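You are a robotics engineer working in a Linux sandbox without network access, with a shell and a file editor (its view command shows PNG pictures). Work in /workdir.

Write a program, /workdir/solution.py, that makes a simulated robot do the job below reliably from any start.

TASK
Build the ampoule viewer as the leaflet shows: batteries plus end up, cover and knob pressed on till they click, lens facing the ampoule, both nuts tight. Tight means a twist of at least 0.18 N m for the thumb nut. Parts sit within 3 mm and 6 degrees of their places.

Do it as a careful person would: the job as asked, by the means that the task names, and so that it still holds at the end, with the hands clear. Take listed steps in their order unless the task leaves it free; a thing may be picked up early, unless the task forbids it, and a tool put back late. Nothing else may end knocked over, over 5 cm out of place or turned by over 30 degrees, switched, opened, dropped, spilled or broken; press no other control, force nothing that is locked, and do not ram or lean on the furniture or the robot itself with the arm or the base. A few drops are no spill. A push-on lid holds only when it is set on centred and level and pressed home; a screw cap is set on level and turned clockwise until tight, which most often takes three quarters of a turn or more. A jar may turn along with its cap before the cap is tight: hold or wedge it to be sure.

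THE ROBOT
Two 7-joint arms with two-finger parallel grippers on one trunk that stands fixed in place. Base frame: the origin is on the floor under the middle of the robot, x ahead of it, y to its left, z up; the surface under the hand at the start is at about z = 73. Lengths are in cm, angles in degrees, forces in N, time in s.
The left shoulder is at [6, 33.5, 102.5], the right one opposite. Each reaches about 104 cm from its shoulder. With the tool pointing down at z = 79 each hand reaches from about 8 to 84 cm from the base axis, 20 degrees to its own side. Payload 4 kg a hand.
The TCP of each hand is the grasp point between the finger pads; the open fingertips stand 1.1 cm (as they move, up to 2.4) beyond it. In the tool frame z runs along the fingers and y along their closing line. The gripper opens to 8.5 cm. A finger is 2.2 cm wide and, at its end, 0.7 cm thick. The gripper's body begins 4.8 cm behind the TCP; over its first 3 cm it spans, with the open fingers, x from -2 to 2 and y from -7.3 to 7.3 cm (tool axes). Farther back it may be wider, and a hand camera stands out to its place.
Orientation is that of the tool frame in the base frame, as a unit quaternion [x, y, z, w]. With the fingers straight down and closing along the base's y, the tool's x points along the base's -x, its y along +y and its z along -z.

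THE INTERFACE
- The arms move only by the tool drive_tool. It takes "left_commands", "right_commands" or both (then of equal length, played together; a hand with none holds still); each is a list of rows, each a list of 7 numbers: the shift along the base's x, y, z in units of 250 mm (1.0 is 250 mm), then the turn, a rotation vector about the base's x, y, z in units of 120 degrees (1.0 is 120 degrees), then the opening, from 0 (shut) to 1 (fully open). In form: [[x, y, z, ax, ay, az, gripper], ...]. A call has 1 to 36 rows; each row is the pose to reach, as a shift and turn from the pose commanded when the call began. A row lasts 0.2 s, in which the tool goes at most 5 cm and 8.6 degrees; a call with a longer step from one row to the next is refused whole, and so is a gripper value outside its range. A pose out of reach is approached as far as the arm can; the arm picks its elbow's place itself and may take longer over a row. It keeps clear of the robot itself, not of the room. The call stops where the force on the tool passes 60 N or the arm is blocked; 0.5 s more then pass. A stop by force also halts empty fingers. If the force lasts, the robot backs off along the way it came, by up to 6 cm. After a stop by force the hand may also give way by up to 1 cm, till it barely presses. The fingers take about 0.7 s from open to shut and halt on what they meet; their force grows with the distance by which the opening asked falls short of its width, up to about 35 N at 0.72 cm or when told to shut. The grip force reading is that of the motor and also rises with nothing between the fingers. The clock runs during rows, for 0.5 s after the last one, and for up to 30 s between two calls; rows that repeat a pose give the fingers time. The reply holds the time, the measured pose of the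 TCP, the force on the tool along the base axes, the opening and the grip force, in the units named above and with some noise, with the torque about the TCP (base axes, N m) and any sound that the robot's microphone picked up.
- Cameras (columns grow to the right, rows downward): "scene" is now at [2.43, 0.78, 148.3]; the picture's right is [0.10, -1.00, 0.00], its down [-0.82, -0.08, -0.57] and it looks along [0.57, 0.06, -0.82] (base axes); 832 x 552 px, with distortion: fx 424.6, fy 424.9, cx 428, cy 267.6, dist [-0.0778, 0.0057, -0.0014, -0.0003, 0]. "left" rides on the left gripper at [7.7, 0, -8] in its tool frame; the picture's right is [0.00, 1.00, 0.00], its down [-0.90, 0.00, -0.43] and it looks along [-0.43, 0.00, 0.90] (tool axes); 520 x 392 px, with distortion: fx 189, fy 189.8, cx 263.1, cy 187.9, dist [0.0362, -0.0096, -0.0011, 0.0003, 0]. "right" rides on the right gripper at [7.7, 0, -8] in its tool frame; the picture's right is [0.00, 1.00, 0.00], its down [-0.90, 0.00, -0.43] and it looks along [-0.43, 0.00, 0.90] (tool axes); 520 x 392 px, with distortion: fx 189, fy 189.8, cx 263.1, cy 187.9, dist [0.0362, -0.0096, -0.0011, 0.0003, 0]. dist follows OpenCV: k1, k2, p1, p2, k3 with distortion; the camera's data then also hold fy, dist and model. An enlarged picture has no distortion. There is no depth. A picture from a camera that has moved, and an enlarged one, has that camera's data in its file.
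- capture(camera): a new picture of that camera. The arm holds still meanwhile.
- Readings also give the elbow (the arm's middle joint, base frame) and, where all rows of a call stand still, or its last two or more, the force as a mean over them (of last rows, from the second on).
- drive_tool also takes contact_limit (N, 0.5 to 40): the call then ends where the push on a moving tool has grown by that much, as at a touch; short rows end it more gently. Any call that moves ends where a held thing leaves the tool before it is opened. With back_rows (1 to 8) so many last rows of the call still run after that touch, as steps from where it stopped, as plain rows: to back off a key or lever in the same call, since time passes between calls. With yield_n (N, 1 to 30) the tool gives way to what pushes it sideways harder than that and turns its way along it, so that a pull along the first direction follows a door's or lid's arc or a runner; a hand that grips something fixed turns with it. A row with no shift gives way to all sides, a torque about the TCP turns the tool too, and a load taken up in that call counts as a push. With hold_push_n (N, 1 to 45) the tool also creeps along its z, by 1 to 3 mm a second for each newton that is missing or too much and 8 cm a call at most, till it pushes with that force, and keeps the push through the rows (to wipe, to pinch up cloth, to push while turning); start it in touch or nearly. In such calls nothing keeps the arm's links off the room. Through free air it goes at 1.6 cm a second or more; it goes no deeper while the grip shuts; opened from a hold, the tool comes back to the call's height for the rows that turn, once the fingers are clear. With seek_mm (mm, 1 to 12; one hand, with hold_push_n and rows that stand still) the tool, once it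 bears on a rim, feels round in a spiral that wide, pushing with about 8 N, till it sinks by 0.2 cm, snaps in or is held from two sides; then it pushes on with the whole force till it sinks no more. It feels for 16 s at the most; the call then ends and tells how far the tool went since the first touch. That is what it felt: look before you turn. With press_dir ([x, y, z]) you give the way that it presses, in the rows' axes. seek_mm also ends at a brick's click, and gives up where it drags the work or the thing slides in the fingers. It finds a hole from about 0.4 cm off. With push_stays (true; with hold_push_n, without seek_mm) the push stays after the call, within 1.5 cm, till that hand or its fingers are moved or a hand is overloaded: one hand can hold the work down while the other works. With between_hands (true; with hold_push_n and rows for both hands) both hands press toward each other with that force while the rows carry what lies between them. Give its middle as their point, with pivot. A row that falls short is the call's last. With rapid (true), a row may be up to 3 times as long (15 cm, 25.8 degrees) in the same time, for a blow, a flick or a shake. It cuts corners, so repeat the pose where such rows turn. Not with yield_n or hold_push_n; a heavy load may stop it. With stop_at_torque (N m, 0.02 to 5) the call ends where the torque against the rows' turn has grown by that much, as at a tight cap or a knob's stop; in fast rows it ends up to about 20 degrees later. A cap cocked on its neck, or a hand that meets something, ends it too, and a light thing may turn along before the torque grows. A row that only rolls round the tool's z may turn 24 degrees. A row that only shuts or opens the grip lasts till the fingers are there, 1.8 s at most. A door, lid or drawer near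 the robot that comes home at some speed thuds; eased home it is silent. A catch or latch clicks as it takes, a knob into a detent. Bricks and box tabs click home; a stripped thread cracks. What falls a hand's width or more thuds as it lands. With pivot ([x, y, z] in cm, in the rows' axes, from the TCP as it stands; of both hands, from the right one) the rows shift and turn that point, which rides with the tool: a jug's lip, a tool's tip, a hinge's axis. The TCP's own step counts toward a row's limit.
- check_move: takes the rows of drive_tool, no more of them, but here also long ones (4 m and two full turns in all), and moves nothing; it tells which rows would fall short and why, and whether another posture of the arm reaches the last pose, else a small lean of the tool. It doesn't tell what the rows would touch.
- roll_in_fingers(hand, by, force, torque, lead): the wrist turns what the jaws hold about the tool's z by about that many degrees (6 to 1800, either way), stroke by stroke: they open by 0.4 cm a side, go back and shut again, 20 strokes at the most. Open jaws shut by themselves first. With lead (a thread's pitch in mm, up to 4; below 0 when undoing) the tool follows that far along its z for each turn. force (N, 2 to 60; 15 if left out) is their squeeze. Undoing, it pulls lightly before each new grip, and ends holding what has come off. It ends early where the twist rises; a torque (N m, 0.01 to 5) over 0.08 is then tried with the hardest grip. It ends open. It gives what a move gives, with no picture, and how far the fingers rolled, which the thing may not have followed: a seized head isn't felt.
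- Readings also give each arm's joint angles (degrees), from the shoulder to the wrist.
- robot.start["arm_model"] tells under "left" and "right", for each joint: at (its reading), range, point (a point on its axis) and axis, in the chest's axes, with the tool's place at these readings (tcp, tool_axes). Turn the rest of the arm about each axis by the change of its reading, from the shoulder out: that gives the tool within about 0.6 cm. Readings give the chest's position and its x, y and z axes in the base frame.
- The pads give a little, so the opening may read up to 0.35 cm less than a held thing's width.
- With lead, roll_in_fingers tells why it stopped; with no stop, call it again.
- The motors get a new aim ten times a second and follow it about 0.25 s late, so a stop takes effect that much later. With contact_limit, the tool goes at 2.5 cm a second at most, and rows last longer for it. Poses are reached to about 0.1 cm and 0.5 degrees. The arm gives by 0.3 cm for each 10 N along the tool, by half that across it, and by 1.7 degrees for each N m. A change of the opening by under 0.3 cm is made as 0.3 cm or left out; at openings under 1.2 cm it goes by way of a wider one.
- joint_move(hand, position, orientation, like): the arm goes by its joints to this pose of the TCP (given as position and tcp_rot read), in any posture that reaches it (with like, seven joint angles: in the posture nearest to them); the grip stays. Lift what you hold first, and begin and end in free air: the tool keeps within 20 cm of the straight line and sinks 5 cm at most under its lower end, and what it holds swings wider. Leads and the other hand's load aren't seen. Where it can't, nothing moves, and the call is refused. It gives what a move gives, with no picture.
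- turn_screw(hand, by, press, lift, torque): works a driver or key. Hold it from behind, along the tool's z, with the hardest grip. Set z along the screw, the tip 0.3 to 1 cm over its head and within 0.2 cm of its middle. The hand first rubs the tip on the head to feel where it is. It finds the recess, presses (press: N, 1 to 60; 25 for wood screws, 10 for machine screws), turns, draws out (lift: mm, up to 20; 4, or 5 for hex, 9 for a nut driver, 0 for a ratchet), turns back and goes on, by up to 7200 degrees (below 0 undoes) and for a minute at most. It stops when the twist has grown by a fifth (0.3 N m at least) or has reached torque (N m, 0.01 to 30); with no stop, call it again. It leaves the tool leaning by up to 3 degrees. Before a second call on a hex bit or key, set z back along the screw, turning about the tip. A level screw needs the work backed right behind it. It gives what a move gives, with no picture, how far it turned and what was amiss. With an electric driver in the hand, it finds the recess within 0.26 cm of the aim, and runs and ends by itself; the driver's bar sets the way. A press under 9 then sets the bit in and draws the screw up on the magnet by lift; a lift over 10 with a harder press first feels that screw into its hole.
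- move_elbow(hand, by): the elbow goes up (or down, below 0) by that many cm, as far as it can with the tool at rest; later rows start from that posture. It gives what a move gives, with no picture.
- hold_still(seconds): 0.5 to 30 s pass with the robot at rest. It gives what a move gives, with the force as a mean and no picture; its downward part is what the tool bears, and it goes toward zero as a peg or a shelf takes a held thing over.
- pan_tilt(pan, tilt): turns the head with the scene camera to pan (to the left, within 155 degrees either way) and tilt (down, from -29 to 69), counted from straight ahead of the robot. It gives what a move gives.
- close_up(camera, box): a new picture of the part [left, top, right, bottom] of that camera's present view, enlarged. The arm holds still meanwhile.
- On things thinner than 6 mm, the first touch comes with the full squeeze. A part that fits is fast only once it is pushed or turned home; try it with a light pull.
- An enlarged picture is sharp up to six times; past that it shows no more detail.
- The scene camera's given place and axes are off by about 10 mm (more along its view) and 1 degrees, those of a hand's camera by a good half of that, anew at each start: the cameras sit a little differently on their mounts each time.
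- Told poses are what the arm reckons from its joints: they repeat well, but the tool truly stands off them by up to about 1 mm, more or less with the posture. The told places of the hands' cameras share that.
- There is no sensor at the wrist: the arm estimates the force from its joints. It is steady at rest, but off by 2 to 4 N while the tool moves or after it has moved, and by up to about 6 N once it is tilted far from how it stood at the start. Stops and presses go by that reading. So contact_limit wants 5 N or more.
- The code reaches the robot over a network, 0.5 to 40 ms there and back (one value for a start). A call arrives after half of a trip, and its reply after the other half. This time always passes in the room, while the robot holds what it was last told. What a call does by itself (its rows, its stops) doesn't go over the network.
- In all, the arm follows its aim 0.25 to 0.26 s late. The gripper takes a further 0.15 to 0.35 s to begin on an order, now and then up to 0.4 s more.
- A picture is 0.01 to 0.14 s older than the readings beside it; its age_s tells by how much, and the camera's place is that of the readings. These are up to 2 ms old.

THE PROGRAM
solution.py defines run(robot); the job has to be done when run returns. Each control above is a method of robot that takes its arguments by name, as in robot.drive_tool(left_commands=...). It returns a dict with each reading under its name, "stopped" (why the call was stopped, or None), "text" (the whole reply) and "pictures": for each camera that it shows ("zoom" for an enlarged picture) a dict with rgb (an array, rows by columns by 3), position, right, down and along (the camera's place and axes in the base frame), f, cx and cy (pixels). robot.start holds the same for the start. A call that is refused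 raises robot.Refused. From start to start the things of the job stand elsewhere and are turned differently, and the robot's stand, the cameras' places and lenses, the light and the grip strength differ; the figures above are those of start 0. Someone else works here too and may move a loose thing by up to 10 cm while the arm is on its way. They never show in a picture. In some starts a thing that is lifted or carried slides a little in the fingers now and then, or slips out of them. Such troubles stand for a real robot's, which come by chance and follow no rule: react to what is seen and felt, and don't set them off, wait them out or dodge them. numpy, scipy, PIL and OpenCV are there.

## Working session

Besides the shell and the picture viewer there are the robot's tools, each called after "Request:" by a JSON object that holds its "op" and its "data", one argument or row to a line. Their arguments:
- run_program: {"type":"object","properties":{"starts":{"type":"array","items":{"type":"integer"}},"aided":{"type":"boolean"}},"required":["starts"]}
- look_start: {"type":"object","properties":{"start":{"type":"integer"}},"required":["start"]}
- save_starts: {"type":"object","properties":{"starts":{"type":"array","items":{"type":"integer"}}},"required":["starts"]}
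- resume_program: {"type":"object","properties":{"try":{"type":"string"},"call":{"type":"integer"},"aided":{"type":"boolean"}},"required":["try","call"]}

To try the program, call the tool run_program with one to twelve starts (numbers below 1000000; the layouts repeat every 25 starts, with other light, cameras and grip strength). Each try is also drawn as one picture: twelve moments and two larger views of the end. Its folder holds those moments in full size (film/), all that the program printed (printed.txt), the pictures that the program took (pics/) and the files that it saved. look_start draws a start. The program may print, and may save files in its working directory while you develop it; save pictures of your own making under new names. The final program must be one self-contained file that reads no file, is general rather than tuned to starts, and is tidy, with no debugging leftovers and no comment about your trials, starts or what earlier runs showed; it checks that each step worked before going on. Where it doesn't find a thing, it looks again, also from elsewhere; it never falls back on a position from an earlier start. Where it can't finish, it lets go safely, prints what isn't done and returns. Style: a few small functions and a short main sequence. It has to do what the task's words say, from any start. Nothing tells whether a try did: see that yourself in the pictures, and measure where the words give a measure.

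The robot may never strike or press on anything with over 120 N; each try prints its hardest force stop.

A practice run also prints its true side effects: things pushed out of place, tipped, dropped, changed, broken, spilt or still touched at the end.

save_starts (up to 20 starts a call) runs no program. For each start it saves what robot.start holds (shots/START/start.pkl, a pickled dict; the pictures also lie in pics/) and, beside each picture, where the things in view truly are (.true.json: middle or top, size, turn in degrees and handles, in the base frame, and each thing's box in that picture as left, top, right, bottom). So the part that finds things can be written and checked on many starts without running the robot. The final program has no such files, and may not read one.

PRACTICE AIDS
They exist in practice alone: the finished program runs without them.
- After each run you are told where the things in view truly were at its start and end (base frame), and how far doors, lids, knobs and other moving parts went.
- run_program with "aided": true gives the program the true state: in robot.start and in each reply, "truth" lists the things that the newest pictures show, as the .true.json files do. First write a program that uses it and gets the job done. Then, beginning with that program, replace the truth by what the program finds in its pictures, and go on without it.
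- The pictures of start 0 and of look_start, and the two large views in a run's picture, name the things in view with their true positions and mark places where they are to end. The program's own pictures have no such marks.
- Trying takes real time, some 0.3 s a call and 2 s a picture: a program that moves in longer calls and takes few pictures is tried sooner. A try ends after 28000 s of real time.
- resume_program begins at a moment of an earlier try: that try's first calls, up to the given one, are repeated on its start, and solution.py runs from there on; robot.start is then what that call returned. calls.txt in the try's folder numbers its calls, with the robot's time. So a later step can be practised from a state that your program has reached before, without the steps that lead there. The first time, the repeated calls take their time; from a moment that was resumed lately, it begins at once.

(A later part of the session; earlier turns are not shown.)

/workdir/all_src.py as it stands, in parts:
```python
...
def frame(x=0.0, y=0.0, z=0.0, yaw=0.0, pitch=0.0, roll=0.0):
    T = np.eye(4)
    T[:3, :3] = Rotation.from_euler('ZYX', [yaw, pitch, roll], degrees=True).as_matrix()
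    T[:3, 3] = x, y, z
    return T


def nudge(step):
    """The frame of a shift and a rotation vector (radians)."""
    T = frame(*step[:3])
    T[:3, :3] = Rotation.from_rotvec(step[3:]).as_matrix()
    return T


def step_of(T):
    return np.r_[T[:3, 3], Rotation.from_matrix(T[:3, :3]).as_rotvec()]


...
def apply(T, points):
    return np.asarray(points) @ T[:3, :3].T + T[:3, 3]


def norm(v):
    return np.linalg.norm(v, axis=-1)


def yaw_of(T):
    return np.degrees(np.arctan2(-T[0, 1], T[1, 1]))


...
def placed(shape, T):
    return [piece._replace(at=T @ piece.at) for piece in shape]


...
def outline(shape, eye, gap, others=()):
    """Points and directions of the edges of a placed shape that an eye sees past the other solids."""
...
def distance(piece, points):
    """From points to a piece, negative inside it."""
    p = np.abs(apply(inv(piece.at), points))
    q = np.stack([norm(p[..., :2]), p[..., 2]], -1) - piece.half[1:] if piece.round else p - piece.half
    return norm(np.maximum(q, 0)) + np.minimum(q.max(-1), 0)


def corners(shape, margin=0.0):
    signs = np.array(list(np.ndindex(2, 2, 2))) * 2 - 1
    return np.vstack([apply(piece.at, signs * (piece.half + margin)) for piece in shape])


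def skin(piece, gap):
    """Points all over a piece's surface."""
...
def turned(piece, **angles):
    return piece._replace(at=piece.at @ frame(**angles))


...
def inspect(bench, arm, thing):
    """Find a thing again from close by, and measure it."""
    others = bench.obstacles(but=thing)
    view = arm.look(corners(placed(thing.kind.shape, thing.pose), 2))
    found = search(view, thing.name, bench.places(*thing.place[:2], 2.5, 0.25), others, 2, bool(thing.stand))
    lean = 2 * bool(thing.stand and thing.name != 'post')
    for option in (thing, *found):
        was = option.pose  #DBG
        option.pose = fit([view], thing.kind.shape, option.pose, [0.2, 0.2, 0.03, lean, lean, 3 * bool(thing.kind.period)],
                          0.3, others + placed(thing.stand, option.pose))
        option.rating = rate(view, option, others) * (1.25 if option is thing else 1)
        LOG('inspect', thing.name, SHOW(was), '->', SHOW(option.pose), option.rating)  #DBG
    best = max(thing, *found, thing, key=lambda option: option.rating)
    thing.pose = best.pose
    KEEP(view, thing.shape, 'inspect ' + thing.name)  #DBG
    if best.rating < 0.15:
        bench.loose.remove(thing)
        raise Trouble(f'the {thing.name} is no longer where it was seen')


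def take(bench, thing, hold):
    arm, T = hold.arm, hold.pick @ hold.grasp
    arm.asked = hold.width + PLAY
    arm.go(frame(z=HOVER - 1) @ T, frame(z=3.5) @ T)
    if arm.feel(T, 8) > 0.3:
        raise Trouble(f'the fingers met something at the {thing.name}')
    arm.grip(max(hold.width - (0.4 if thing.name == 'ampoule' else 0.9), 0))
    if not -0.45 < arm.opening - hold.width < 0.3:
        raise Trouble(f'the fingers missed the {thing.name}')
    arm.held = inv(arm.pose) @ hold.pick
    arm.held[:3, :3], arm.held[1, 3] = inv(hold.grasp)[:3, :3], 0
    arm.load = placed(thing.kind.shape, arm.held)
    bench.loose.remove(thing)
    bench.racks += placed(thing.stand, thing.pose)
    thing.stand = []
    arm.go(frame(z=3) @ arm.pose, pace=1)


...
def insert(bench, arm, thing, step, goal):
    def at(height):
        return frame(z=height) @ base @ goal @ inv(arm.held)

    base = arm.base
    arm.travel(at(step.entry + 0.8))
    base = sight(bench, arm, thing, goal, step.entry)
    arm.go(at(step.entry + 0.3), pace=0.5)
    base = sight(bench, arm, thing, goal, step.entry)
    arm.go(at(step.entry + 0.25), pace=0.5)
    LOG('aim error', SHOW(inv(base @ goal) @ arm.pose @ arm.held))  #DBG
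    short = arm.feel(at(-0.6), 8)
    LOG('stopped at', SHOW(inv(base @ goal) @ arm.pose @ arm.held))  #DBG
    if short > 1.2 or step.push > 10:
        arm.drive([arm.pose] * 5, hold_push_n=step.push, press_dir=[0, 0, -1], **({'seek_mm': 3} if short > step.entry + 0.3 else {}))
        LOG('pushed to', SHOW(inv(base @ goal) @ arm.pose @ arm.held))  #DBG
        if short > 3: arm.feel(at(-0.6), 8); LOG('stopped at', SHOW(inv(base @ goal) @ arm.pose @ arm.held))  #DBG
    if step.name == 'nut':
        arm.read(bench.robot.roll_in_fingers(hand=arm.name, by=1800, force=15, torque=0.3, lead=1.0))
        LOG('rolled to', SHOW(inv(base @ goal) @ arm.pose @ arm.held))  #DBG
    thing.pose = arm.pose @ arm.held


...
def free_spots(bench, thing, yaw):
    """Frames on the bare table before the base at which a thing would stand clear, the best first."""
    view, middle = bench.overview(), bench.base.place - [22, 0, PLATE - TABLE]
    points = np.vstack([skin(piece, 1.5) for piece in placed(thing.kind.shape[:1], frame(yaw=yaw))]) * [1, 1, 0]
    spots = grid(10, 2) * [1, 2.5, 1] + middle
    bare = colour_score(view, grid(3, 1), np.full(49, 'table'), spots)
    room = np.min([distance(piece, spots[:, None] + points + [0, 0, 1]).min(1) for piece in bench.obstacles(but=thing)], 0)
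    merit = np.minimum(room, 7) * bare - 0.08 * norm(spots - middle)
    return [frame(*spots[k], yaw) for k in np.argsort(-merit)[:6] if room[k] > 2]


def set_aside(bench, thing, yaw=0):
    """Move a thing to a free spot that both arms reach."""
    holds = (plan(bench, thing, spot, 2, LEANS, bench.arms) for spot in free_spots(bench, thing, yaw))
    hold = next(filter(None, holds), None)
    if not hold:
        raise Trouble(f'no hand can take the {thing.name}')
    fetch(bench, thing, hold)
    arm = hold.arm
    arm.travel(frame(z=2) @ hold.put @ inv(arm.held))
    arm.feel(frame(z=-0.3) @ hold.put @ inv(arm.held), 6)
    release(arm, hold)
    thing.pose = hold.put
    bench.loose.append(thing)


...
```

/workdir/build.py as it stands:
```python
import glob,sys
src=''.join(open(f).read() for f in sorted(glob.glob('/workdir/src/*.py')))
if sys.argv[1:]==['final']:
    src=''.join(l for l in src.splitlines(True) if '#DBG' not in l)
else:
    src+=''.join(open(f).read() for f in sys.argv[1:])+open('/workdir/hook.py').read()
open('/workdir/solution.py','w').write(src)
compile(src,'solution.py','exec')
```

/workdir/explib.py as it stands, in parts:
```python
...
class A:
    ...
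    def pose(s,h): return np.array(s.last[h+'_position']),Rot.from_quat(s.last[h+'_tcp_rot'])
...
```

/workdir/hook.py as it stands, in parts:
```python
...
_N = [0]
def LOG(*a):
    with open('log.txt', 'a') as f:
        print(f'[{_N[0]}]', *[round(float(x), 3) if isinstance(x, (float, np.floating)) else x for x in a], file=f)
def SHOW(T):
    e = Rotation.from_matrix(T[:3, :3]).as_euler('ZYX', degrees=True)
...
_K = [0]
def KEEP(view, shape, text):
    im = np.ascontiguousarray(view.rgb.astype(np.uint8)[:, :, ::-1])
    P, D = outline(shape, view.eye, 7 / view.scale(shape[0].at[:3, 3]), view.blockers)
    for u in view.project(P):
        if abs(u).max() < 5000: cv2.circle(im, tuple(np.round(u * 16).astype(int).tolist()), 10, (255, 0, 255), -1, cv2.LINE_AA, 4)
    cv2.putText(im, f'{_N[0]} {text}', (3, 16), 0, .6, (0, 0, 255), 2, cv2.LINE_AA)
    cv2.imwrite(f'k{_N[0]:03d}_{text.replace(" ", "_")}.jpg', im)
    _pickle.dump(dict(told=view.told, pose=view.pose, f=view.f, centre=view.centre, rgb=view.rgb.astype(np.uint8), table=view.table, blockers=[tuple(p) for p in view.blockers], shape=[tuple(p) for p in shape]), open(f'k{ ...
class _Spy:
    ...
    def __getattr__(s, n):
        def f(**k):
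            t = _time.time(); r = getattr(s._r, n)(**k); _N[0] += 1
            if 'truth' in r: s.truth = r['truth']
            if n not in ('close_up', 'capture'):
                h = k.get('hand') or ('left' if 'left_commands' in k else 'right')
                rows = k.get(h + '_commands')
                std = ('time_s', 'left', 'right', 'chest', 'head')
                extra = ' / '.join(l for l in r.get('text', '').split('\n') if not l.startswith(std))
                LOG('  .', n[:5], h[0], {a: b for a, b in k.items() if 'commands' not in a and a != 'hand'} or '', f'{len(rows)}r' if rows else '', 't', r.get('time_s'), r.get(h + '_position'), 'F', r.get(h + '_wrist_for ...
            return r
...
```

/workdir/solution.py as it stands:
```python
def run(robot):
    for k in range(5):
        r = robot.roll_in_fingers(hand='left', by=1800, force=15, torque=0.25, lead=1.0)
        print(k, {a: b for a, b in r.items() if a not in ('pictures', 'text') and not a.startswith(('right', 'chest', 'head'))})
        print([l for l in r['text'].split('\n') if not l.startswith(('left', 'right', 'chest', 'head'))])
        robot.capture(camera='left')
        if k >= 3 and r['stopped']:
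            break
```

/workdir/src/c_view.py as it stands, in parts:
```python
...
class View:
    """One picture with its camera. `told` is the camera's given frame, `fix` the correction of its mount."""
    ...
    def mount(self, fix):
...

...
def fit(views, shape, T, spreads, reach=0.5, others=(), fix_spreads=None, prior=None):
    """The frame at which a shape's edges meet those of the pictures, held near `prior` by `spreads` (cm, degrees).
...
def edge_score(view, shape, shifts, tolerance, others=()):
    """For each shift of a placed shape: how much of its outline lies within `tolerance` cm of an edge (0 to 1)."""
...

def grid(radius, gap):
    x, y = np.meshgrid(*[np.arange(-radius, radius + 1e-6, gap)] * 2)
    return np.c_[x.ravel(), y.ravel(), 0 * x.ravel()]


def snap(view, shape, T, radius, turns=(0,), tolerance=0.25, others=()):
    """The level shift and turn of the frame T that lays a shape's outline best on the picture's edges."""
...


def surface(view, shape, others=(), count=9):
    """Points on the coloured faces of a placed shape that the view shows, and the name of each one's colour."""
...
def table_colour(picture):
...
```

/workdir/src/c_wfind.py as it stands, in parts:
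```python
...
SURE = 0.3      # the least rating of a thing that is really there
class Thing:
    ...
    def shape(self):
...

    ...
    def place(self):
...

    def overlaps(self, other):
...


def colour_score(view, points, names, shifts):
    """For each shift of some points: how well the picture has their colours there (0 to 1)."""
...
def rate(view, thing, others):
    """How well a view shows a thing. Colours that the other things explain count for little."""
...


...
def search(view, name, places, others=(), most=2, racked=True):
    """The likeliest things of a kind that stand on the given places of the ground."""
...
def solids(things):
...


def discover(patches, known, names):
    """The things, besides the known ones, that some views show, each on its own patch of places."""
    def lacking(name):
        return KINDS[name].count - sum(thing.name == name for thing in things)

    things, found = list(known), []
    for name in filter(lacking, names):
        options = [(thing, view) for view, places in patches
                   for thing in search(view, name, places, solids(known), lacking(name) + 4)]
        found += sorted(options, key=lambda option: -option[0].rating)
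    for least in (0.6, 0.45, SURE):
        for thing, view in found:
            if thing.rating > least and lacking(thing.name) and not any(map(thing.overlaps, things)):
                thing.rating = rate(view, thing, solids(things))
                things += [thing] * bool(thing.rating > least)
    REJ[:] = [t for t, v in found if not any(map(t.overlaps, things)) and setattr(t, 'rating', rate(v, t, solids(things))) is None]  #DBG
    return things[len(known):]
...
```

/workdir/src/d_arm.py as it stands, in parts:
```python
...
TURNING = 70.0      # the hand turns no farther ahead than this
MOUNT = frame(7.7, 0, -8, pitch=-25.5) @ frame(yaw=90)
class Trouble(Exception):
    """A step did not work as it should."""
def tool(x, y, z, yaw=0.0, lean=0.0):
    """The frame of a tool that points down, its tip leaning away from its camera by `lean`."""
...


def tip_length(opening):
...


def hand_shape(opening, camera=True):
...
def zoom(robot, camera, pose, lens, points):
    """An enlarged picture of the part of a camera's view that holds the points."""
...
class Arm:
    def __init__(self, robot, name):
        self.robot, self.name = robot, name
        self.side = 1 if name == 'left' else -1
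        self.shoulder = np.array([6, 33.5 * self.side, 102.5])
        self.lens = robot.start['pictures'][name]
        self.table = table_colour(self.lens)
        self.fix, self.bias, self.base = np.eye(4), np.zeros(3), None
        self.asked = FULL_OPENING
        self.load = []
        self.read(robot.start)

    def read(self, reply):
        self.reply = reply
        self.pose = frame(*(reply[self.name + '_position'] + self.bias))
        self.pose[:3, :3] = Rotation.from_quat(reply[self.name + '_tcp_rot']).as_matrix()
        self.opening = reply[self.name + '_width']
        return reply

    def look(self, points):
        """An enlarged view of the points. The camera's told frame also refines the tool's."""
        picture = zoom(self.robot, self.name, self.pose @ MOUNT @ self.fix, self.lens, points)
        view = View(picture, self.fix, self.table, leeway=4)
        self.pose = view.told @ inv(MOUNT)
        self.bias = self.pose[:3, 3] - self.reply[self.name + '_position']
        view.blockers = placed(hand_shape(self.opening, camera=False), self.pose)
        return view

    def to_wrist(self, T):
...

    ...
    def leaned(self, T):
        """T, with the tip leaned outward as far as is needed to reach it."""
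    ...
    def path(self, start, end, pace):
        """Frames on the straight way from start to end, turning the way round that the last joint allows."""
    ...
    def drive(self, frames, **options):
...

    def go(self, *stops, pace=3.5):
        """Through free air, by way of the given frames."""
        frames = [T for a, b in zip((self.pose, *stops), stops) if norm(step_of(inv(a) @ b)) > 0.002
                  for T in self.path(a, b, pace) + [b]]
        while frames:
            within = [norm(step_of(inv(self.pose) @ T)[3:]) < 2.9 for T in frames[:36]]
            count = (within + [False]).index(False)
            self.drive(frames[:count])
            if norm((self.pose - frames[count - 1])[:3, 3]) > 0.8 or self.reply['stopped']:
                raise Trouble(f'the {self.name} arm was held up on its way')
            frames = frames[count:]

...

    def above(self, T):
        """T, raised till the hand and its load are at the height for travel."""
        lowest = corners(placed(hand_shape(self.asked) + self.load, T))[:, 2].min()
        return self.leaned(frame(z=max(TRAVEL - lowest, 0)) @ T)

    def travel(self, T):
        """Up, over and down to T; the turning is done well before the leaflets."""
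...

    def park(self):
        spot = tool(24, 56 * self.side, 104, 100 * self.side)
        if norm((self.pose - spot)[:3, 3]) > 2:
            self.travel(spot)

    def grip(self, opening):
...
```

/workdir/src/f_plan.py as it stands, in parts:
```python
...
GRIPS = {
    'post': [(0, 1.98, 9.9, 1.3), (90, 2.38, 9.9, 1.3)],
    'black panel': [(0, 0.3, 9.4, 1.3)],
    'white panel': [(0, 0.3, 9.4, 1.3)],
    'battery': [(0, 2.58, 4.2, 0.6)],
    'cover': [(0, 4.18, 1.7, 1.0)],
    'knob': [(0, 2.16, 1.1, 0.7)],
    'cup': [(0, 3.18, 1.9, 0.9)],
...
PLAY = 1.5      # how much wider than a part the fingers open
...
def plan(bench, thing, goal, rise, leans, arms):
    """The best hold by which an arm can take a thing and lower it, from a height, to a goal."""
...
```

```bash
cd /workdir; cp -r src src_011; python3 - <<'EOF'
import re
def sub(f, a, b):
    s = open(f).read(); assert s.count(a) == 1, (f, a, s.count(a)); open(f, 'w').write(s.replace(a, b))
f = 'src/d_arm.py'
sub(f, """        self.load = []
        self.read(robot.start)
""", """        self.load, self.held, self.clicked = [], None, False
        self.read(robot.start)
""")
sub(f, """        self.opening = reply[self.name + '_width']
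""", """        self.opening = reply[self.name + '_width']
        self.clicked |= any(sound in reply.get('heard', '') for sound in ('snap', 'click'))
""")
s = open(f).read()
a = s.index("    def go(self"); b = s.index("    def above(self")
s = s[:a] + '''    def short_of(self, T):
        return norm((T - self.pose)[:3, 3])

    def go(self, *stops, pace=3.5):
        """Through free air, by way of the given frames."""
        frames = [T for a, b in zip((self.pose, *stops), stops) if norm(step_of(inv(a) @ b)) > 0.002
                  for T in self.path(a, b, pace) + [b]]
        while frames:
            within = [norm(step_of(inv(self.pose) @ T)[3:]) < 2.9 for T in frames[:36]]
            count = (within + [False]).index(False)
            end = frames[count - 1]
            if not self.drive(frames[:count])['stopped'] and self.short_of(end) > 0.8:
                self.drive(self.path(self.pose, end, pace)[:36])
            if self.reply['stopped'] or self.short_of(end) > 0.8:
                raise Trouble(f'the {self.name} arm was held up on its way')
            frames = frames[count:]

    def feel(self, T, limit=8, pace=0.5):
        """Straight toward T until the push has grown by the limit; tells whether it was stopped."""
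        return self.drive(self.path(self.pose, T, max(pace, self.short_of(T) / 35))[:36], contact_limit=limit)['stopped']

    def aside(self, T, by):
        """T, shifted along the fingers' closing line to the side that is easier to reach."""
        return min((T @ frame(y=by * side) for side in (1, -1)), key=lambda option: norm(self.to_wrist(option)))

''' + s[b:]
s = s.replace("if norm((self.pose - spot)[:3, 3]) > 2:", "if self.short_of(spot) > 2:")
open(f, 'w').write(s)

f = 'src/c_wfind.py'
sub(f, '''def discover(patches, known, names):
    """The things, besides the known ones, that some views show, each on its own patch of places."""''',
'''def discover(patches, known, names, disproved=()):
    """The things, besides the known ones, that some views show, each on its own patch of places."""''')
sub(f, """                   for thing in search(view, name, places, solids(known), lacking(name) + 4)]""",
"""                   for thing in search(view, name, places, solids(known), lacking(name) + 4)
                   if not any(other.name == name and thing.overlaps(other) for other in disproved)]""")
EOF
cat > src/e_bench.py <<'EOF'


# ---------------------------------------------------------------- the bench and what is known of it

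LEAFLETS = [turned(box(1, width, 0, 26, x=23.4, y=y), pitch=15) for y, width in ((0, 48), (62, 40), (-62, 40))]


class Bench:
    def __init__(self, robot):
        self.robot, self.arms = robot, [Arm(robot, 'left'), Arm(robot, 'right')]
        self.lens, self.fix, self.table = robot.start['pictures']['scene'], np.eye(4), None
        self.base, self.fitted, self.loose, self.disproved, self.racks = None, [], [], [], []

    def obstacles(self, but=None):
        return solids(thing for thing in [self.base, *self.fitted, *self.loose] if thing is not but) + self.racks

    def places(self, x, y, radius, gap):
        """Places on the table or the plate, before the leaflets."""
        places = grid(radius, gap) + [x, y, TABLE]
        places[distance(self.base.shape[0], places + [0, 0, 0.8]) < -0.5, 2] = PLATE
        local = apply(inv(self.base.pose), places)
        return places[(local[:, 0] < 18.5) | (np.abs(local[:, 1]) > 24)]

    def tiles(self):
        """The table round the base, patch by patch: the corners of the room above it, and its places."""
        middles = [self.base.place[:2] + (x, y) for x in (11, -19) for y in (0, -32, 32)]
        return [(corners([box(34, 36, TABLE, TABLE + 8, x=x, y=y)]), self.places(x, y, 17, 0.5)) for x, y in middles]

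    def make_way(self, arm=None):
        for other in self.arms:
            if other is not arm:
                other.park()

    def overview(self):
        self.make_way()
        self.lens = self.robot.capture(camera='scene')['pictures']['scene']
        self.table = table_colour(self.lens)
        return View(self.lens, self.fix, self.table)

    def close_view(self, points):
        return View(zoom(self.robot, 'scene', View(self.lens, self.fix).pose, self.lens, points), self.fix, self.table)

    def find_base(self):
        view = self.overview()
        found = [thing for y in (-15, 20) for thing in search(view, 'base', grid(18, 0.75) + [58, y, TABLE], most=1)]
        self.base = max(found, key=lambda thing: thing.rating, default=None)
        LOG('base', [(SHOW(t.pose), round(float(t.rating), 2)) for t in found])  #DBG
        if not found or self.base.rating < 0.4:
            raise Trouble('the base is not to be seen')

    def calibrate(self):
        """Find how each camera sits on its mount, from its views of the base."""
        scene = self.close_view(corners(self.base.shape, 2))
        depths = [frame(*k * (self.base.place - scene.eye)) @ self.base.pose for k in np.linspace(-0.045, 0.045, 7)]
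        fits = [fit([scene], BASE, T, [1, 1, 1, 1.5, 1.5, 2], 0.4) for T in depths]
        seen = scene.back @ max(fits, key=lambda T: agreement([scene], placed(BASE, T)))
        LOG('scene fits', [round(float(agreement([scene], placed(BASE, T))), 2) for T in fits])  #DBG
        for arm in self.arms:
            views = []
            self.make_way(arm)
            for yaw, y in ((15, 8), (15, -6), (100, -6), (185, 8)):
                arm.travel(arm.leaned(self.base.pose @ frame(-3, y * arm.side, 21, yaw * arm.side) @ tool(2, 0, 0)))
                views.append(arm.look(corners(self.base.shape[:1], 1.5)))
            arm.fix, arm.base = mount_of(views, self.base.pose)
            self.base.pose = arm.base
            LOG('calib', arm.name, SHOW(arm.fix), SHOW(arm.base), [round(float(agreement([v], self.base.shape)), 2) for v in views])  #DBG
            if agreement(views, self.base.shape) < 0.5:
                raise Trouble(f'the {arm.name} hand does not see the base clearly')
        scene.mount(inv(scene.told) @ self.base.pose @ inv(seen))
        fit([scene], BASE, self.base.pose, np.zeros(6), 0.1, fix_spreads=[1, 1, 1.5, 1, 1, 1])
        self.fix = inv(scene.told) @ scene.pose
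        LOG('scene fix', SHOW(self.fix))  #DBG

    def survey(self):
        """Find the loose things anew from the head; those that it cannot see now are remembered."""
        wide, (x, y, _) = self.overview(), self.base.place
        close = [(self.close_view(room), places) for room, places in self.tiles()]
        known = [self.base, *self.fitted]
        found = discover([(wide, self.places(x + 5, y + k, 25, 0.75)) for k in (-30, 0, 30)], known, ['bar'], self.disproved)
        found += discover(close, known + found, [name for name in KINDS if name != 'bar'], self.disproved)
        unseen = [thing for thing in self.loose if not any(map(thing.overlaps, found))]
        self.loose = []
        for thing in sorted(found + unseen, key=lambda thing: -thing.rating * (0.6 if thing in unseen else 1)):
            if sum(other.name == thing.name for other in known + self.loose) < thing.kind.count:
                self.loose.append(thing)
        LOG('survey', '; '.join('%s%s %.1f,%.1f,%.1f %d r%d' % (t.name, '?' * (t in unseen), *t.place, yaw_of(t.pose), 100 * t.rating) for t in self.loose))  #DBG

    def sweep(self, name):
        """Look for a thing with the hands' cameras, from two sides, till one shows it."""
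        for yaw in (35, 200):
            for room, places in self.tiles():
                x, y, _ = room.mean(0)
                arm = self.arms[int(y < 0)]
                self.make_way(arm)
                arm.travel(arm.leaned(tool(min(x, TURNING), y, 103, yaw * arm.side)))
                found = discover([(arm.look(room), places)], [self.base, *self.fitted, *self.loose], [name])
                LOG('sweep', name, x, y, [(SHOW(t.pose), round(float(t.rating), 2)) for t in found])  #DBG
                self.loose += [thing for thing in found if thing.rating > 0.45]
                if self.named(name):
                    return

    def named(self, name):
        return [thing for thing in self.loose if thing.name == name]

    def find(self, name):
        if not self.named(name):
            self.survey()
        if not self.named(name):
            self.sweep(name)
        if not self.named(name):
            raise Trouble(f'no {name} is to be seen')
        return self.named(name)


def mount_of(views, base):
    """The correction of a hand camera's mount and the base's frame, from views of the base from several sides."""
    seen = [view.back @ fit([view], BASE, snap(view, BASE, base, 4, (-3, -1, 1, 3)), [1, 1, 0.7, 1, 1, 2], 0.8) for view in views]

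    def misses(x):
        each = [step_of(inv(base @ frame(*x[6:8], 0, x[8])) @ view.told @ nudge(x[:6]) @ T) for view, T in zip(views, seen)]
        return np.r_[np.ravel(np.array(each) * [1, 1, 1, 15, 15, 15]), x[:6] * [0.05, 0.05, 0.05, 3, 3, 3]]

    x = least_squares(misses, np.zeros(9), loss='soft_l1', f_scale=0.1).x
    for view in views:
        view.mount(nudge(x[:6]))
    base = fit(views, BASE, base @ frame(*x[6:8], 0, x[8]), [1, 1, 0.1, 0.1, 0.1, 2], 0.3, fix_spreads=[0.5] * 3 + [0.6] * 3)
    return inv(views[0].told) @ views[0].pose, base
EOF
python3 - <<'EOF'
def sub(f, a, b):
    s = open(f).read(); assert s.count(a) == 1, (f, a, s.count(a)); open(f, 'w').write(s.replace(a, b))
sub('/workdir/src/c_view.py', '''def grid(radius, gap):''', '''def agreement(views, shape, others=()):
    """How closely a placed shape's outline lies on the edges of some views (0 to 1)."""
    return np.mean([edge_score(view, shape, np.zeros((1, 3)), 0.04, others)[0] for view in views])


def grid(radius, gap):''')
sub('/workdir/src/f_plan.py', "    'knob': [(0, 2.16, 1.1, 0.7)],", "    'knob': [(0, 2.16, 1.2, 0.6)],")
sub('/workdir/src/d_arm.py', "any(sound in reply.get('heard', '') for sound in ('snap', 'click'))", "any(sound in reply.get('text', '').partition('heard:')[2] for sound in ('snap', 'click'))")
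EOF
cat > src/g_job.py <<'EOF'


# ---------------------------------------------------------------- taking a part

HOVER = 6.0     # above the grip, where the hand looks at a part before it takes it
HIGH = 10.0     # above this height the hand has room to look from the side
LEANS = (0, 10, -10, 20, -20, 30)


def inspect(bench, arm, thing):
    """Find a thing again from close by, and measure it."""
    others = bench.obstacles(but=thing)
    view = arm.look(corners(placed(thing.kind.shape, thing.pose), 2))
    found = search(view, thing.name, bench.places(*thing.place[:2], 2.5, 0.25), others, 2, bool(thing.stand))
    lean = 2 * bool(thing.stand and thing.name != 'post')
    was = thing.pose  #DBG
    for option in (thing, *found):
        option.pose = fit([view], thing.kind.shape, option.pose, [0.2, 0.2, 0.03, lean, lean, 3 * bool(thing.kind.period)],
                          0.3, others + placed(thing.stand, option.pose))
        option.rating = rate(view, option, others) * (1.1 if option is thing else 1)
    best = max((thing, *found), key=lambda option: option.rating)
    LOG('inspect', thing.name, SHOW(was), '->', SHOW(best.pose), best.rating, [round(float(o.rating), 2) for o in (thing, *found)])  #DBG
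    thing.pose, thing.rating = best.pose, best.rating
    KEEP(view, thing.shape, 'inspect ' + thing.name)  #DBG
    if best.rating < SURE:
        bench.loose.remove(thing)
        bench.disproved.append(thing)
        raise Trouble(f'the {thing.name} is not where it was seen')


def approach(bench, thing, hold):
    """Bring the hand over a thing and look; the hold as it fits what is seen, or none if the thing stands elsewhere."""
    arm = hold.arm
    LOG('plan', thing.name, arm.name, 'cost', hold.cost, 'w', hold.width, SHOW(hold.pick @ hold.grasp), SHOW(hold.put @ hold.grasp))  #DBG
    bench.make_way(arm)
    arm.asked = hold.width + PLAY
    arm.travel(arm.aside(frame(z=HOVER) @ hold.pick @ hold.grasp, 4 * (corners(thing.shape)[:, 2].max() > TABLE + HIGH)))
    inspect(bench, arm, thing)
    pick = min((thing.pose @ frame(yaw=turn) for turn in range(0, 360, thing.kind.period or 1)),
               key=lambda T: norm(step_of(inv(T) @ hold.pick)[3:]))
    change = step_of(inv(hold.pick) @ pick)
    return hold._replace(pick=pick) if norm(change[:3]) < 0.9 and norm(change[3:]) < 0.35 else None


def take(bench, thing, hold):
    arm, T = hold.arm, hold.pick @ hold.grasp
    arm.go(frame(z=HOVER - 1) @ T, frame(z=3.5) @ T)
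    arm.feel(T)
    if arm.short_of(T) > 0.35:
        raise Trouble(f'the fingers met something at the {thing.name}')
    arm.grip(max(hold.width - (0.4 if thing.name == 'ampoule' else 0.9), 0))
    LOG('gripped', thing.name, round(arm.opening - hold.width, 2), arm.reply[arm.name + '_finger_force'], SHOW(inv(arm.pose) @ T))  #DBG
    if abs(arm.opening - hold.width) > min(0.3, hold.width / 2):
        raise Trouble(f'the fingers missed the {thing.name}')
    arm.carry(thing, nudge(step_of(inv(arm.pose) @ T) * [1, 0, 1, 0, 1, 0]) @ inv(hold.grasp))
    bench.loose.remove(thing)
    bench.racks += placed(thing.stand, thing.pose)
    arm.go(frame(z=3) @ arm.pose, pace=1)


def fetch(bench, choose):
    """Take a thing by the hold that `choose` gives, choosing anew if the thing turns out to stand elsewhere."""
    for _ in range(4):
        thing, hold = choose()
        hold = approach(bench, thing, hold)
        if hold:
            take(bench, thing, hold)
            return hold
    raise Trouble(f'the {thing.name} is hard to make out')


def release(arm):
    arm.grip(arm.opening + 1)
    arm.thing = None
    arm.go(frame(z=4.5) @ arm.pose, pace=1.5)


# ---------------------------------------------------------------- setting it down

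SEATED = 0.22       # a part that rests higher than this has not gone home


def measure_hold(bench, arm):
    """See where the held part sits between the pads; it may have slid."""
    seen, _ = outline(placed(arm.load, arm.pose), (arm.pose @ MOUNT)[:3, 3], 0.5, placed(hand_shape(arm.opening, False), arm.pose))
    views, others = [arm.look(np.vstack([seen - 0.8, seen + 0.8]))], bench.obstacles()
    firm = fit(views, arm.load, arm.pose, [0.1, 0.03, 0.02, 0.5, 0.3, 0.5], 0.25, others)
    slid = fit(views, arm.load, arm.pose, [0.5, 0.03, 0.5, 0.5, 8, 0.5], 0.8, others)
    scores = [agreement(views, placed(arm.load, T), others) for T in (firm, slid)]
    T = slid if scores[1] > scores[0] + 0.08 else firm
    LOG('hold', arm.thing.name, 'firm', SHOW(inv(arm.pose) @ firm), 'slid', SHOW(inv(arm.pose) @ slid), np.round(scores, 2), 'SLID' * (T is slid))  #DBG
    KEEP(views[0], placed(arm.load, T), 'hold ' + arm.thing.name)  #DBG
    arm.carry(arm.thing, inv(arm.pose) @ T @ arm.held)


def sight(bench, arm, step, goal):
    """From above the goal on the base: the frame of the seat as the hand's camera sees it."""
    seat, high = arm.base @ goal, goal[2, 3] + step.entry > HIGH
    arm.travel(arm.aside(frame(z=step.entry + (3 if high else 4.5)) @ seat @ inv(arm.held), 4.5 * high))
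    measure_hold(bench, arm)
    sites = apply(inv(goal), [goal[:3, 3] + [0, y, step.entry] for y in step.sites])
    built = placed([piece for thing in [bench.base, *bench.fitted] for piece in thing.shape], inv(bench.base.pose @ goal))
    near = sorted(built, key=lambda piece: norm(piece.at[:3, 3] - sites).min())
    hosts = [piece._replace(drawn=piece.drawn and distance(piece, sites).min() < 2.5) for piece in near]
    views = [arm.look(apply(seat, site + grid(2.5, 5))) for site in sites]
    seen = fit(views, hosts, seat, [0.15, 0.15, 0.03, 0.03, 0.03, 0.3], 0.3, placed(arm.load, arm.pose))
    LOG('seat', step.name, SHOW(inv(seat) @ seen), [round(float(agreement([v], placed(hosts, seen), placed(arm.load, arm.pose))), 2) for v in views])  #DBG
    for k, v in enumerate(views): KEEP(v, placed(hosts + [p._replace(drawn=False) for p in placed(arm.load, inv(seen) @ arm.pose)], seen), f'seat {step.name}', k)  #DBG
    return seen


def lower(arm, seat, entry):
    """Let the held part down, slowly where it may touch; tells whether it came to rest on its seat."""
    def gap():
        return (arm.pose @ arm.held - seat)[2, 3]

    for height in (1.6, 0.9, 0.35):
        arm.go(frame(z=entry + height) @ seat @ inv(arm.held), pace=0.7)
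        LOG('  aim error', SHOW(inv(seat) @ arm.pose @ arm.held))  #DBG
    for level, pace in ((entry - 0.6, 0.15), (1.0, 0.5), (-0.7, 0.15)):
        if level < gap() and arm.feel(frame(z=level - gap()) @ arm.pose, 8, pace):
            break
    if SEATED < gap() < entry - 0.5:
        LOG('  stuck at', SHOW(inv(seat) @ arm.pose @ arm.held))  #DBG
        arm.feel(frame(z=-0.7 - gap()) @ arm.pose, 12, 0.15)
    LOG('stopped', arm.thing.name, SHOW(inv(seat) @ arm.pose @ arm.held))  #DBG
    return gap() < SEATED


def free_spots(bench, thing, yaw):
    """Frames on the bare table before the base at which a thing would stand clear, the best first."""
    view, middle = bench.overview(), bench.base.place - [22, 0, PLATE - TABLE]
    points = np.vstack([skin(piece, 1.5) for piece in placed(thing.kind.shape[:1], frame(yaw=yaw))]) * [1, 1, 0]
    spots = grid(10, 2) * [1, 2.5, 1] + middle
    bare = colour_score(view, grid(3, 1), np.full(49, 'table'), spots)
    room = np.min([distance(piece, spots[:, None] + points + [0, 0, 1]).min(1) for piece in bench.obstacles(but=thing)], 0)
    merit = np.minimum(room, 7) * bare - 0.08 * norm(spots - middle)
    return [frame(*spots[k], yaw) for k in np.argsort(-merit)[:6] if room[k] > 2]


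def set_down(bench, arm, pose):
    """Stand the held thing at a pose on the table or in its rack."""
    thing = arm.thing
    arm.travel(frame(z=4.5) @ pose @ inv(arm.held))
    measure_hold(bench, arm)
    lower(arm, pose, 0.5 + 3 * bool(thing.stand))
    release(arm)
    thing.pose = pose
    bench.loose.append(thing)


def set_aside(bench, thing, yaw=0):
    """Move a thing to a free spot that both arms reach."""
    def choose():
        for hold in filter(None, (plan(bench, thing, spot, 4.5, LEANS, bench.arms) for spot in spots)):
            return thing, hold
        raise Trouble(f'no hand can take the {thing.name}')

    spots = free_spots(bench, thing, yaw) if 'panel' not in thing.name else []
    hold = fetch(bench, choose)
    thing.stand = []
    set_down(bench, hold.arm, hold.put)


# ---------------------------------------------------------------- the job

# A part's frame on the base; how far above that it is clear of what takes it; where along the rods the two meet.
Step = namedtuple('Step', 'name seat entry sites', defaults=[(0,)])
STEPS = [
    Step('post', frame(0, -PITCH, -0.4, 90), 13.8),
    Step('post', frame(0, 0, -0.4, 90), 12.7),
    Step('post', frame(0, PITCH, -0.4, 90), 13.8),
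    Step('black panel', frame(0, PITCH / 2, 0, 90), 10.8, (-PITCH / 2, PITCH / 2)),
    Step('white panel', frame(0, -PITCH / 2, 0, 90), 10.8, (-PITCH / 2, PITCH / 2)),
    Step('battery', frame(-9, 10.3, 0.2), 3.4),
    Step('battery', frame(-9, 7.3, 0.2), 3.4),
    Step('knob', frame(-9, -9.5, 0.3), 1.0),
    Step('cover', frame(-9, 8.8, 2.95, 90), 2.3),
    Step('stalk', frame(-9.8, 0, 0), 1.15),
    Step('cup', frame(-5.2, 0, 0), 0.6),
    Step('ampoule', frame(-5.2, 0, 1.1), 1.7),
    Step('lens', frame(-9.8, 0, 2.8, 90), 1.2),
    Step('bar', frame(-0.7, 0, 10.8, -90), 2.6, (-PITCH, PITCH)),
    Step('nut', frame(0, PITCH, 13.0), 0.4),
    Step('nut', frame(0, -PITCH, 13.0), 0.4),
]
THREAD = 0.6        # how far a nut runs down its rod
TIGHT = 0.28        # N m

# Where a part is tried next if it does not go in as aimed.
PROBES = [frame(x, y, 0, yaw) for x, y, yaw in (
    (0, 0, 0), (0, 0.1, 0), (0, -0.1, 0), (0.1, 0, 0), (-0.1, 0, 0), (0, 0, 0.8), (0, 0, -0.8),
    (0.13, 0.13, 0), (-0.13, -0.13, 0), (0.13, -0.13, 0), (-0.13, 0.13, 0), (0, 0.22, 0), (0, -0.22, 0), (0.22, 0, 0), (-0.22, 0, 0))]


def insert(bench, arm, step, goal):
    for probe in PROBES:
        seat = sight(bench, arm, step, goal) @ probe
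        arm.clicked = False
        if lower(arm, seat, step.entry):
            return
        arm.go(frame(z=step.entry + 1.5 - (arm.pose @ arm.held - seat)[2, 3]) @ arm.pose, pace=1)
    raise Trouble(f'the {step.name} does not go home')


def press(arm):
    """Push down harder and harder; tells whether it clicked."""
    for force in (16, 26, 36):
        if not arm.clicked:
            arm.feel(frame(z=-2.2) @ arm.pose, force, 0.12)
            LOG('pressed', force, arm.clicked, arm.pose[2, 3])  #DBG
    return arm.clicked


def snap_on(arm):
    """Press the held part on till it clicks: in the grip, and failing that with the shut fingertips."""
    top = arm.pose @ arm.held @ frame(z=corners(arm.thing.kind.shape)[:, 2].max())
    clicked = press(arm)
    release(arm)
    if not clicked:
        arm.asked = 0
        arm.go(arm.leaned(tool(*top[:3, 3] + [0, 0, tip_length(0) + 3], yaw_of(arm.pose))))
        arm.grip(0)
        arm.go(top @ inv(top @ frame(*-top[:3, 3]) ) @ arm.pose if False else frame(*top[:3, 3] + [0, 0, 0.8] - apply(arm.pose, [0, 0, tip_length(0)])) @ arm.pose)
        clicked = press(arm)
        arm.go(frame(z=3) @ arm.pose)
    if not clicked:
        raise Trouble('it does not click')


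def tighten(arm):
    """Run the held nut down its rod till it withstands the twist twice running."""
    stops = 0
    for _ in range(8):
        reply = arm.read(arm.robot.roll_in_fingers(hand=arm.name, by=1800, force=15, torque=TIGHT, lead=1.0))
        stops = stops + 1 if 'torque' in (reply['stopped'] or '') else 0
        if stops >= 2 and abs(reply['fingers rolled']) < 25:
            return release(arm)
    release(arm)
    raise Trouble('the nut does not get tight')


def verify(bench, arm, thing, goal):
    """Look whether a part stands at its goal, and count it as fitted."""
    seat = arm.base @ goal
    others = placed(solids([bench.base, *bench.fitted]), arm.base @ inv(bench.base.pose))
    view = arm.look(corners(placed(thing.kind.shape, seat), 1))
    thing.stand, thing.pose = [], fit([view], thing.kind.shape, seat, [0.08, 0.08, 0.08, 0.5, 0.5, 2 * bool(thing.kind.period)], 0.3, others)
    LOG('SEATED', thing.name, SHOW(inv(seat) @ thing.pose), 'rate', rate(view, thing, others), agreement([view], thing.shape, others), colour_score(view, *surface(view, thing.shape, others), np.zeros((1, 3)))[0])  #DBG
    KEEP(view, thing.shape, 'seated ' + thing.name)  #DBG
    thing.pose = bench.base.pose @ goal
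    bench.fitted.append(thing)


def install(bench, step):
    def best():
        options = [(thing, plan(bench, thing, bench.base.pose @ step.seat, step.entry + 3, leans, bench.arms))
                   for thing in bench.find(step.name)]
        return min(options, key=lambda option: (option[1].cost if option[1] else 1e3) + 30 * max(0.55 - option[0].rating, 0))

    def choose():
        thing, hold = best()
        if not hold:
            set_aside(bench, thing, yaw_of(bench.base.pose @ step.seat))
            thing, hold = best()
        if not hold:
            raise Trouble(f'no hand can bring the {step.name} to its place')
        return thing, hold

    leans = (0,) if step.name == 'nut' else LEANS
    for thing in [thing for thing in bench.loose if thing.place[2] > PLATE - 0.3 and thing.name in GRIPS]:
        set_aside(bench, thing)
    hold = fetch(bench, choose)
    arm, thing, goal = hold.arm, hold.arm.thing, inv(bench.base.pose) @ hold.put
    insert(bench, arm, step, goal)
    {'knob': snap_on, 'cover': snap_on, 'nut': tighten}.get(step.name, release)(arm)
    verify(bench, arm, thing, goal @ frame(z=-THREAD * (step.name == 'nut')))


def let_go(bench):
    """After a mishap: put back what a hand still holds, and take the hands away."""
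    for arm in bench.arms:
        if arm.thing and arm.opening > arm.asked + 0.12:
            set_down(bench, arm, arm.thing.pose)
        elif arm.thing or arm.asked < arm.opening - 0.12:
            release(arm)
    bench.make_way()


def run(robot):
    bench = Bench(robot)
    bench.find_base()
    bench.calibrate()
    bench.survey()
    for step in STEPS:
        for attempt in range(4):
            try:
                install(bench, step)
                break
            except Trouble as trouble:
                LOG('TROUBLE', trouble)  #DBG
                for arm in bench.arms: arm.short_of(tool(24, 56 * arm.side, 104)) > 5 and robot.capture(camera=arm.name)  #DBG
                let_go(bench)
                bench.survey()
        else:
            break
        if step.name == 'white panel':
            bench.survey()
    bench.overview()
    bench.close_view(corners(bench.base.shape, 2))
EOF
python3 - <<'EOF'
def sub(f, a, b):
    s = open(f).read(); assert s.count(a) == 1, (f, a, s.count(a)); open(f, 'w').write(s.replace(a, b))
f='/workdir/src/d_arm.py'
sub(f, "self.load, self.held, self.clicked = [], None, False", "self.thing, self.held, self.clicked = None, None, False")
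sub(f, '''    def look(self, points):''', '''    def carry(self, thing, held):
        """Note a thing in the hand, and its frame in the tool's."""
        self.thing, self.held = thing, held

    @property
    def load(self):
        return placed(self.thing.kind.shape, self.held) if self.thing else []

    def look(self, points):''')
f='/workdir/src/g_job.py'
s=open(f).read(); a=s.index("        arm.asked = 0\n"); b=s.index("        clicked = press(arm)\n        arm.go(frame(z=3)")
s=s[:a]+'''        arm.grip(0)
        arm.go(frame(*top[:3, 3] + [0, 0, 0.8] - apply(arm.pose, [0, 0, tip_length(0)])) @ arm.pose, pace=1)
'''+s[b:]
open(f,'w').write(s)
f='/workdir/hook.py'
sub(f,"def KEEP(view, shape, text):","def KEEP(view, shape, text, k=''):")
sub(f,"""cv2.imwrite(f'k{_N[0]:03d}_{text.replace(" ", "_")}.jpg', im)""","""cv2.imwrite(f'k{_N[0]:03d}{k}_{text.replace(" ", "_")}.jpg', im)""")
sub(f,"open(f'k{_N[0]:03d}.pkl', 'wb')","open(f'k{_N[0]:03d}{k}.pkl', 'wb')")
sub(f,"r.get('stopped') or '', extra)","extra)")
EOF
python3 build.py; df -h /workdir | tail -1; du -sh runs/011_start0
```

```text
/dev/vda        252G  2.0G   80G   3% /
99M	runs/011_start0
```

```bash
cd /workdir; python3 - <<'EOF'
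def sub(f, a, b):
    s = open(f).read(); assert s.count(a) == 1, (f, a, s.count(a)); open(f, 'w').write(s.replace(a, b))
sub('src/g_job.py', "    bench.loose.remove(thing)\n    bench.racks += placed(thing.stand, thing.pose)\n", "    bench.loose.remove(thing)\n    bench.racks += placed(thing.stand, thing.pose)\n    thing.pose = hold.pick\n")
EOF
python3 build.py; python3 -m pyflakes solution.py 2>&1 | head
```

```text
python3.13: No module named pyflakes
```

Request:
{"op": "run_program", "data": {
  "starts": [1,4,9,27]
}}

```text
start 1: the program ran to its end; ended at 1443 s after 759 calls; force stops 0; side effects: none; picture: runs/013_start1/film.png
truly, at the start (base frame, cm): grooved post middle [56.6, 33.5, 79.4], turned -77.0 degrees; grooved post middle [57.9, 28.0, 79.4], turned -77.0 degrees; grooved post middle [59.2, 22.6, 79.4], turned -77.0 degrees; black panel middle [70.7, 10.3, 79.1], turned -91.0 degrees; white panel middle [70.4, -2.9, 79.1], turned -91.0 degrees; lamp bar middle [66.7, 30.1, 73.8], turned -89.0 degrees; battery middle [73.6, 37.9, 75.5], turned 154.0 degrees; battery middle [37.7, 24.0, 75.5], turned -105.0 degrees; spinner cup middle [68.2, -18.5, 74.4], turned 147.0 degrees; lens stalk middle [63.2, -17.8, 75.0], turned -138.0 degrees; magnifying lens middle [62.5, -29.8, 76.3], turned 99.0 degrees; test ampoule middle [39.6, -30.5, 77.1], turned -98.0 degrees; thumb nut middle [77.4, -24.8, 73.7], turned 57.0 degrees; thumb nut middle [64.6, -13.2, 73.7], turned 95.0 degrees; battery cover middle [33.3, 0.9, 74.4], turned 87.0 degrees; dimmer knob middle [50.3, -22.2, 73.9], turned 89.0 degrees
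truly, at the end (base frame, cm): grooved post middle [58.8, 2.5, 79.8], turned -89.0 degrees; grooved post middle [58.8, -8.5, 79.8], turned -90.0 degrees; grooved post middle [58.8, 13.6, 79.8], turned -89.0 degrees; black panel middle [58.8, 8.0, 80.0], turned -90.0 degrees; white panel middle [58.8, -3.0, 80.0], turned -90.0 degrees; lamp bar middle [58.2, 2.4, 86.2], turned -90.0 degrees; battery middle [49.8, 9.8, 77.3], turned 137.0 degrees; spinner cup middle [53.6, 2.5, 76.0], turned -137.0 degrees; lens stalk middle [49.0, 2.5, 76.6], turned -167.0 degrees; magnifying lens middle [49.0, 2.6, 80.7], turned 90.0 degrees; test ampoule middle [53.5, 2.6, 79.4], turned -69.0 degrees; thumb nut middle [58.8, 13.5, 87.7], turned -85.0 degrees; thumb nut middle [64.6, -13.2, 73.7], turned 95.0 degrees; battery cover middle [49.8, 11.3, 78.8], turned 90.0 degrees; dimmer knob middle [49.8, -7.0, 75.7], turned 119.0 degrees; white order box right front ear middle [40.7, 62.3, 73.1], turned to -0.0 degrees (shut 90.0, open 0.0)
truly, parts that move: white order box right front ear turns from 90 (shut) to 0 (open) degrees: -0 at the start, -0 to -0 on the way, -0 at the end; white order box inner wall turns from 90 (shut) to 0 (open) degrees: 0 at the start, 0 to 0 on the way, 0 at the end

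start 4: the program ran to its end; ended at 1535 s after 731 calls; force stops 0; side effects: none; picture: runs/013_start4/film.png
truly, at the start (base frame, cm): grooved post middle [39.3, 34.8, 79.4], turned -69.0 degrees; grooved post middle [41.3, 29.5, 79.4], turned -69.0 degrees; grooved post middle [43.3, 24.3, 79.4], turned -69.0 degrees; black panel middle [71.9, 9.8, 79.1], turned -97.0 degrees; white panel middle [70.4, -3.3, 79.1], turned -97.0 degrees; lamp bar middle [64.1, 30.6, 73.8], turned -90.0 degrees; battery middle [56.5, 20.8, 75.5], turned 165.0 degrees; battery middle [75.5, 31.4, 75.5], turned 1.0 degrees; spinner cup middle [54.5, -34.6, 74.4], turned 63.0 degrees; lens stalk middle [45.9, -36.2, 75.0], turned -1.0 degrees; magnifying lens middle [65.3, -33.8, 76.3], turned 180.0 degrees; test ampoule middle [43.3, -24.5, 77.1], turned -80.0 degrees; thumb nut middle [60.3, -17.3, 73.7], turned 69.0 degrees; thumb nut middle [38.7, -5.1, 73.7], turned -158.0 degrees; battery cover middle [68.1, -15.1, 74.4], turned -107.0 degrees; dimmer knob middle [36.0, 1.5, 73.9], turned 76.0 degrees
truly, at the end (base frame, cm): grooved post middle [58.8, -8.5, 79.8], turned -90.0 degrees; grooved post middle [58.8, 2.6, 79.8], turned -90.0 degrees; grooved post middle [58.8, 13.5, 79.8], turned -89.0 degrees; black panel middle [58.9, 8.0, 80.0], turned -90.0 degrees; white panel middle [58.9, -2.9, 80.0], turned -90.0 degrees; lamp bar middle [58.2, 2.5, 86.2], turned -90.0 degrees; battery middle [49.8, 9.8, 77.3], turned -179.0 degrees; battery middle [49.7, 12.8, 77.3], turned -29.0 degrees; spinner cup middle [53.6, 2.6, 76.0], turned 166.0 degrees; lens stalk middle [49.0, 2.5, 76.6], turned 21.0 degrees; magnifying lens middle [49.0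, 2.6, 80.7], turned -90.0 degrees; test ampoule middle [53.5, 2.6, 79.4], turned -4.0 degrees; thumb nut middle [58.8, -8.5, 87.7], turned 78.0 degrees; thumb nut middle [58.8, 13.5, 87.7], turned -162.0 degrees; battery cover middle [49.8, 11.3, 78.8], turned -90.0 degrees; dimmer knob middle [49.8, -7.0, 75.7], turned 77.0 degrees

start 9: the program ran to its end; ended at 1150 s after 398 calls; force stops 0; side effects: none; picture: runs/013_start9/film.png
truly, at the start (base frame, cm): grooved post middle [40.9, 29.0, 79.4], turned -101.0 degrees; grooved post middle [39.8, 23.5, 79.4], turned -101.0 degrees; grooved post middle [38.8, 18.0, 79.4], turned -101.0 degrees; black panel middle [67.2, 21.1, 79.1], turned -92.0 degrees; white panel middle [66.6, 7.9, 79.1], turned -92.0 degrees; lamp bar middle [67.3, 41.4, 73.8], turned -80.0 degrees; battery middle [47.6, 43.3, 75.5], turned -105.0 degrees; battery middle [44.5, 48.9, 75.5], turned 44.0 degrees; spinner cup middle [62.5, -11.3, 74.4], turned -81.0 degrees; lens stalk middle [46.1, -0.3, 75.0], turned -94.0 degrees; magnifying lens middle [62.9, -3.0, 76.3], turned -36.0 degrees; test ampoule middle [48.0, -21.2, 77.1], turned -108.0 degrees; thumb nut middle [36.6, -5.2, 73.7], turned -54.0 degrees; thumb nut middle [69.1, -2.7, 73.7], turned -47.0 degrees; battery cover middle [65.9, -20.2, 74.4], turned -7.0 degrees; dimmer knob middle [70.3, -13.9, 73.9], turned -162.0 degrees
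truly, at the end (base frame, cm): grooved post middle [58.8, 1.5, 79.8], turned -89.0 degrees; grooved post middle [58.8, 23.6, 79.8], turned -90.0 degrees; grooved post middle [58.8, 12.6, 79.8], turned -90.0 degrees; black panel middle [58.9, 18.1, 79.9], turned -90.0 degrees; white panel middle [58.8, 7.1, 79.9], turned -90.0 degrees; lamp bar middle [58.2, 12.5, 86.2], turned -90.0 degrees; spinner cup middle [53.6, 12.5, 76.0], turned -14.0 degrees; lens stalk middle [49.0, 12.5, 76.6], turned -48.0 degrees; magnifying lens middle [49.0, 12.5, 80.7], turned -90.0 degrees; test ampoule middle [53.5, 12.6, 79.4], turned -92.0 degrees; thumb nut middle [58.8, 23.5, 87.7], turned -48.0 degrees; thumb nut middle [58.8, 1.5, 87.7], turned -67.0 degrees; battery cover middle [49.8, 21.3, 78.8], turned -90.0 degrees; dimmer knob middle [49.8, 3.0, 75.7], turned -117.0 degrees; white order box right front ear middle [40.7, 72.3, 73.1], turned to -0.0 degrees (shut 90.0, open 0.0); purple tablet carton middle [48.8, 61.5, 73.8], turned 1.0 degrees
truly, parts that move: white order box right front ear turns from 90 (shut) to 0 (open) degrees: -0 at the start, -0 to -0 on the way, -0 at the end

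start 27: the program ran to its end; ended at 16 s after 8 calls; force stops 0; side effects: none; picture: runs/013_start27/film.png
truly, at the start (base frame, cm): grooved post middle [36.1, 38.1, 79.4], turned -62.0 degrees; grooved post middle [38.7, 33.1, 79.4], turned -62.0 degrees; grooved post middle [41.4, 28.2, 79.4], turned -62.0 degrees; black panel middle [67.2, 16.0, 79.1], turned -94.0 degrees; white panel middle [66.2, 2.8, 79.1], turned -94.0 degrees; lamp bar middle [73.7, 40.8, 73.8], turned -87.0 degrees; battery middle [74.3, 18.8, 75.5], turned 130.0 degrees; battery middle [52.3, 29.6, 75.5], turned 106.0 degrees; spinner cup middle [74.5, 13.0, 74.4], turned 112.0 degrees; lens stalk middle [56.0, -8.6, 75.0], turned 78.0 degrees; magnifying lens middle [75.0, 1.2, 76.3], turned -91.0 degrees; test ampoule middle [53.8, -26.6, 77.1], turned -81.0 degrees; thumb nut middle [35.4, 9.8, 73.7], turned -71.0 degrees; thumb nut middle [32.0, -6.8, 73.7], turned -22.0 degrees; battery cover middle [70.6, -15.5, 74.4], turned -38.0 degrees; dimmer knob middle [45.1, -23.3, 73.9], turned -150.0 degrees
truly, at the end (base frame, cm): grooved post middle [36.1, 38.1, 79.4], turned -62.0 degrees; grooved post middle [38.7, 33.1, 79.4], turned -62.0 degrees; grooved post middle [41.4, 28.2, 79.4], turned -62.0 degrees; black panel middle [67.2, 16.0, 79.1], turned -94.0 degrees; white panel middle [66.2, 2.8, 79.1], turned -94.0 degrees; lamp bar middle [73.7, 40.8, 73.8], turned -87.0 degrees; battery middle [74.3, 18.8, 75.5], turned 130.0 degrees; battery middle [52.3, 29.6, 75.5], turned 106.0 degrees; spinner cup middle [74.5, 13.0, 74.4], turned 112.0 degrees; lens stalk middle [56.0, -8.6, 75.0], turned 78.0 degrees; magnifying lens middle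 [75.0, 1.2, 76.3], turned -91.0 degrees; test ampoule middle [53.8, -26.6, 77.1], turned -81.0 degrees; thumb nut middle [35.4, 9.8, 73.7], turned -71.0 degrees; thumb nut middle [32.0, -6.8, 73.7], turned -22.0 degrees; battery cover middle [70.6, -15.5, 74.4], turned -38.0 degrees; dimmer knob middle [45.1, -23.3, 73.9], turned -150.0 degrees
```

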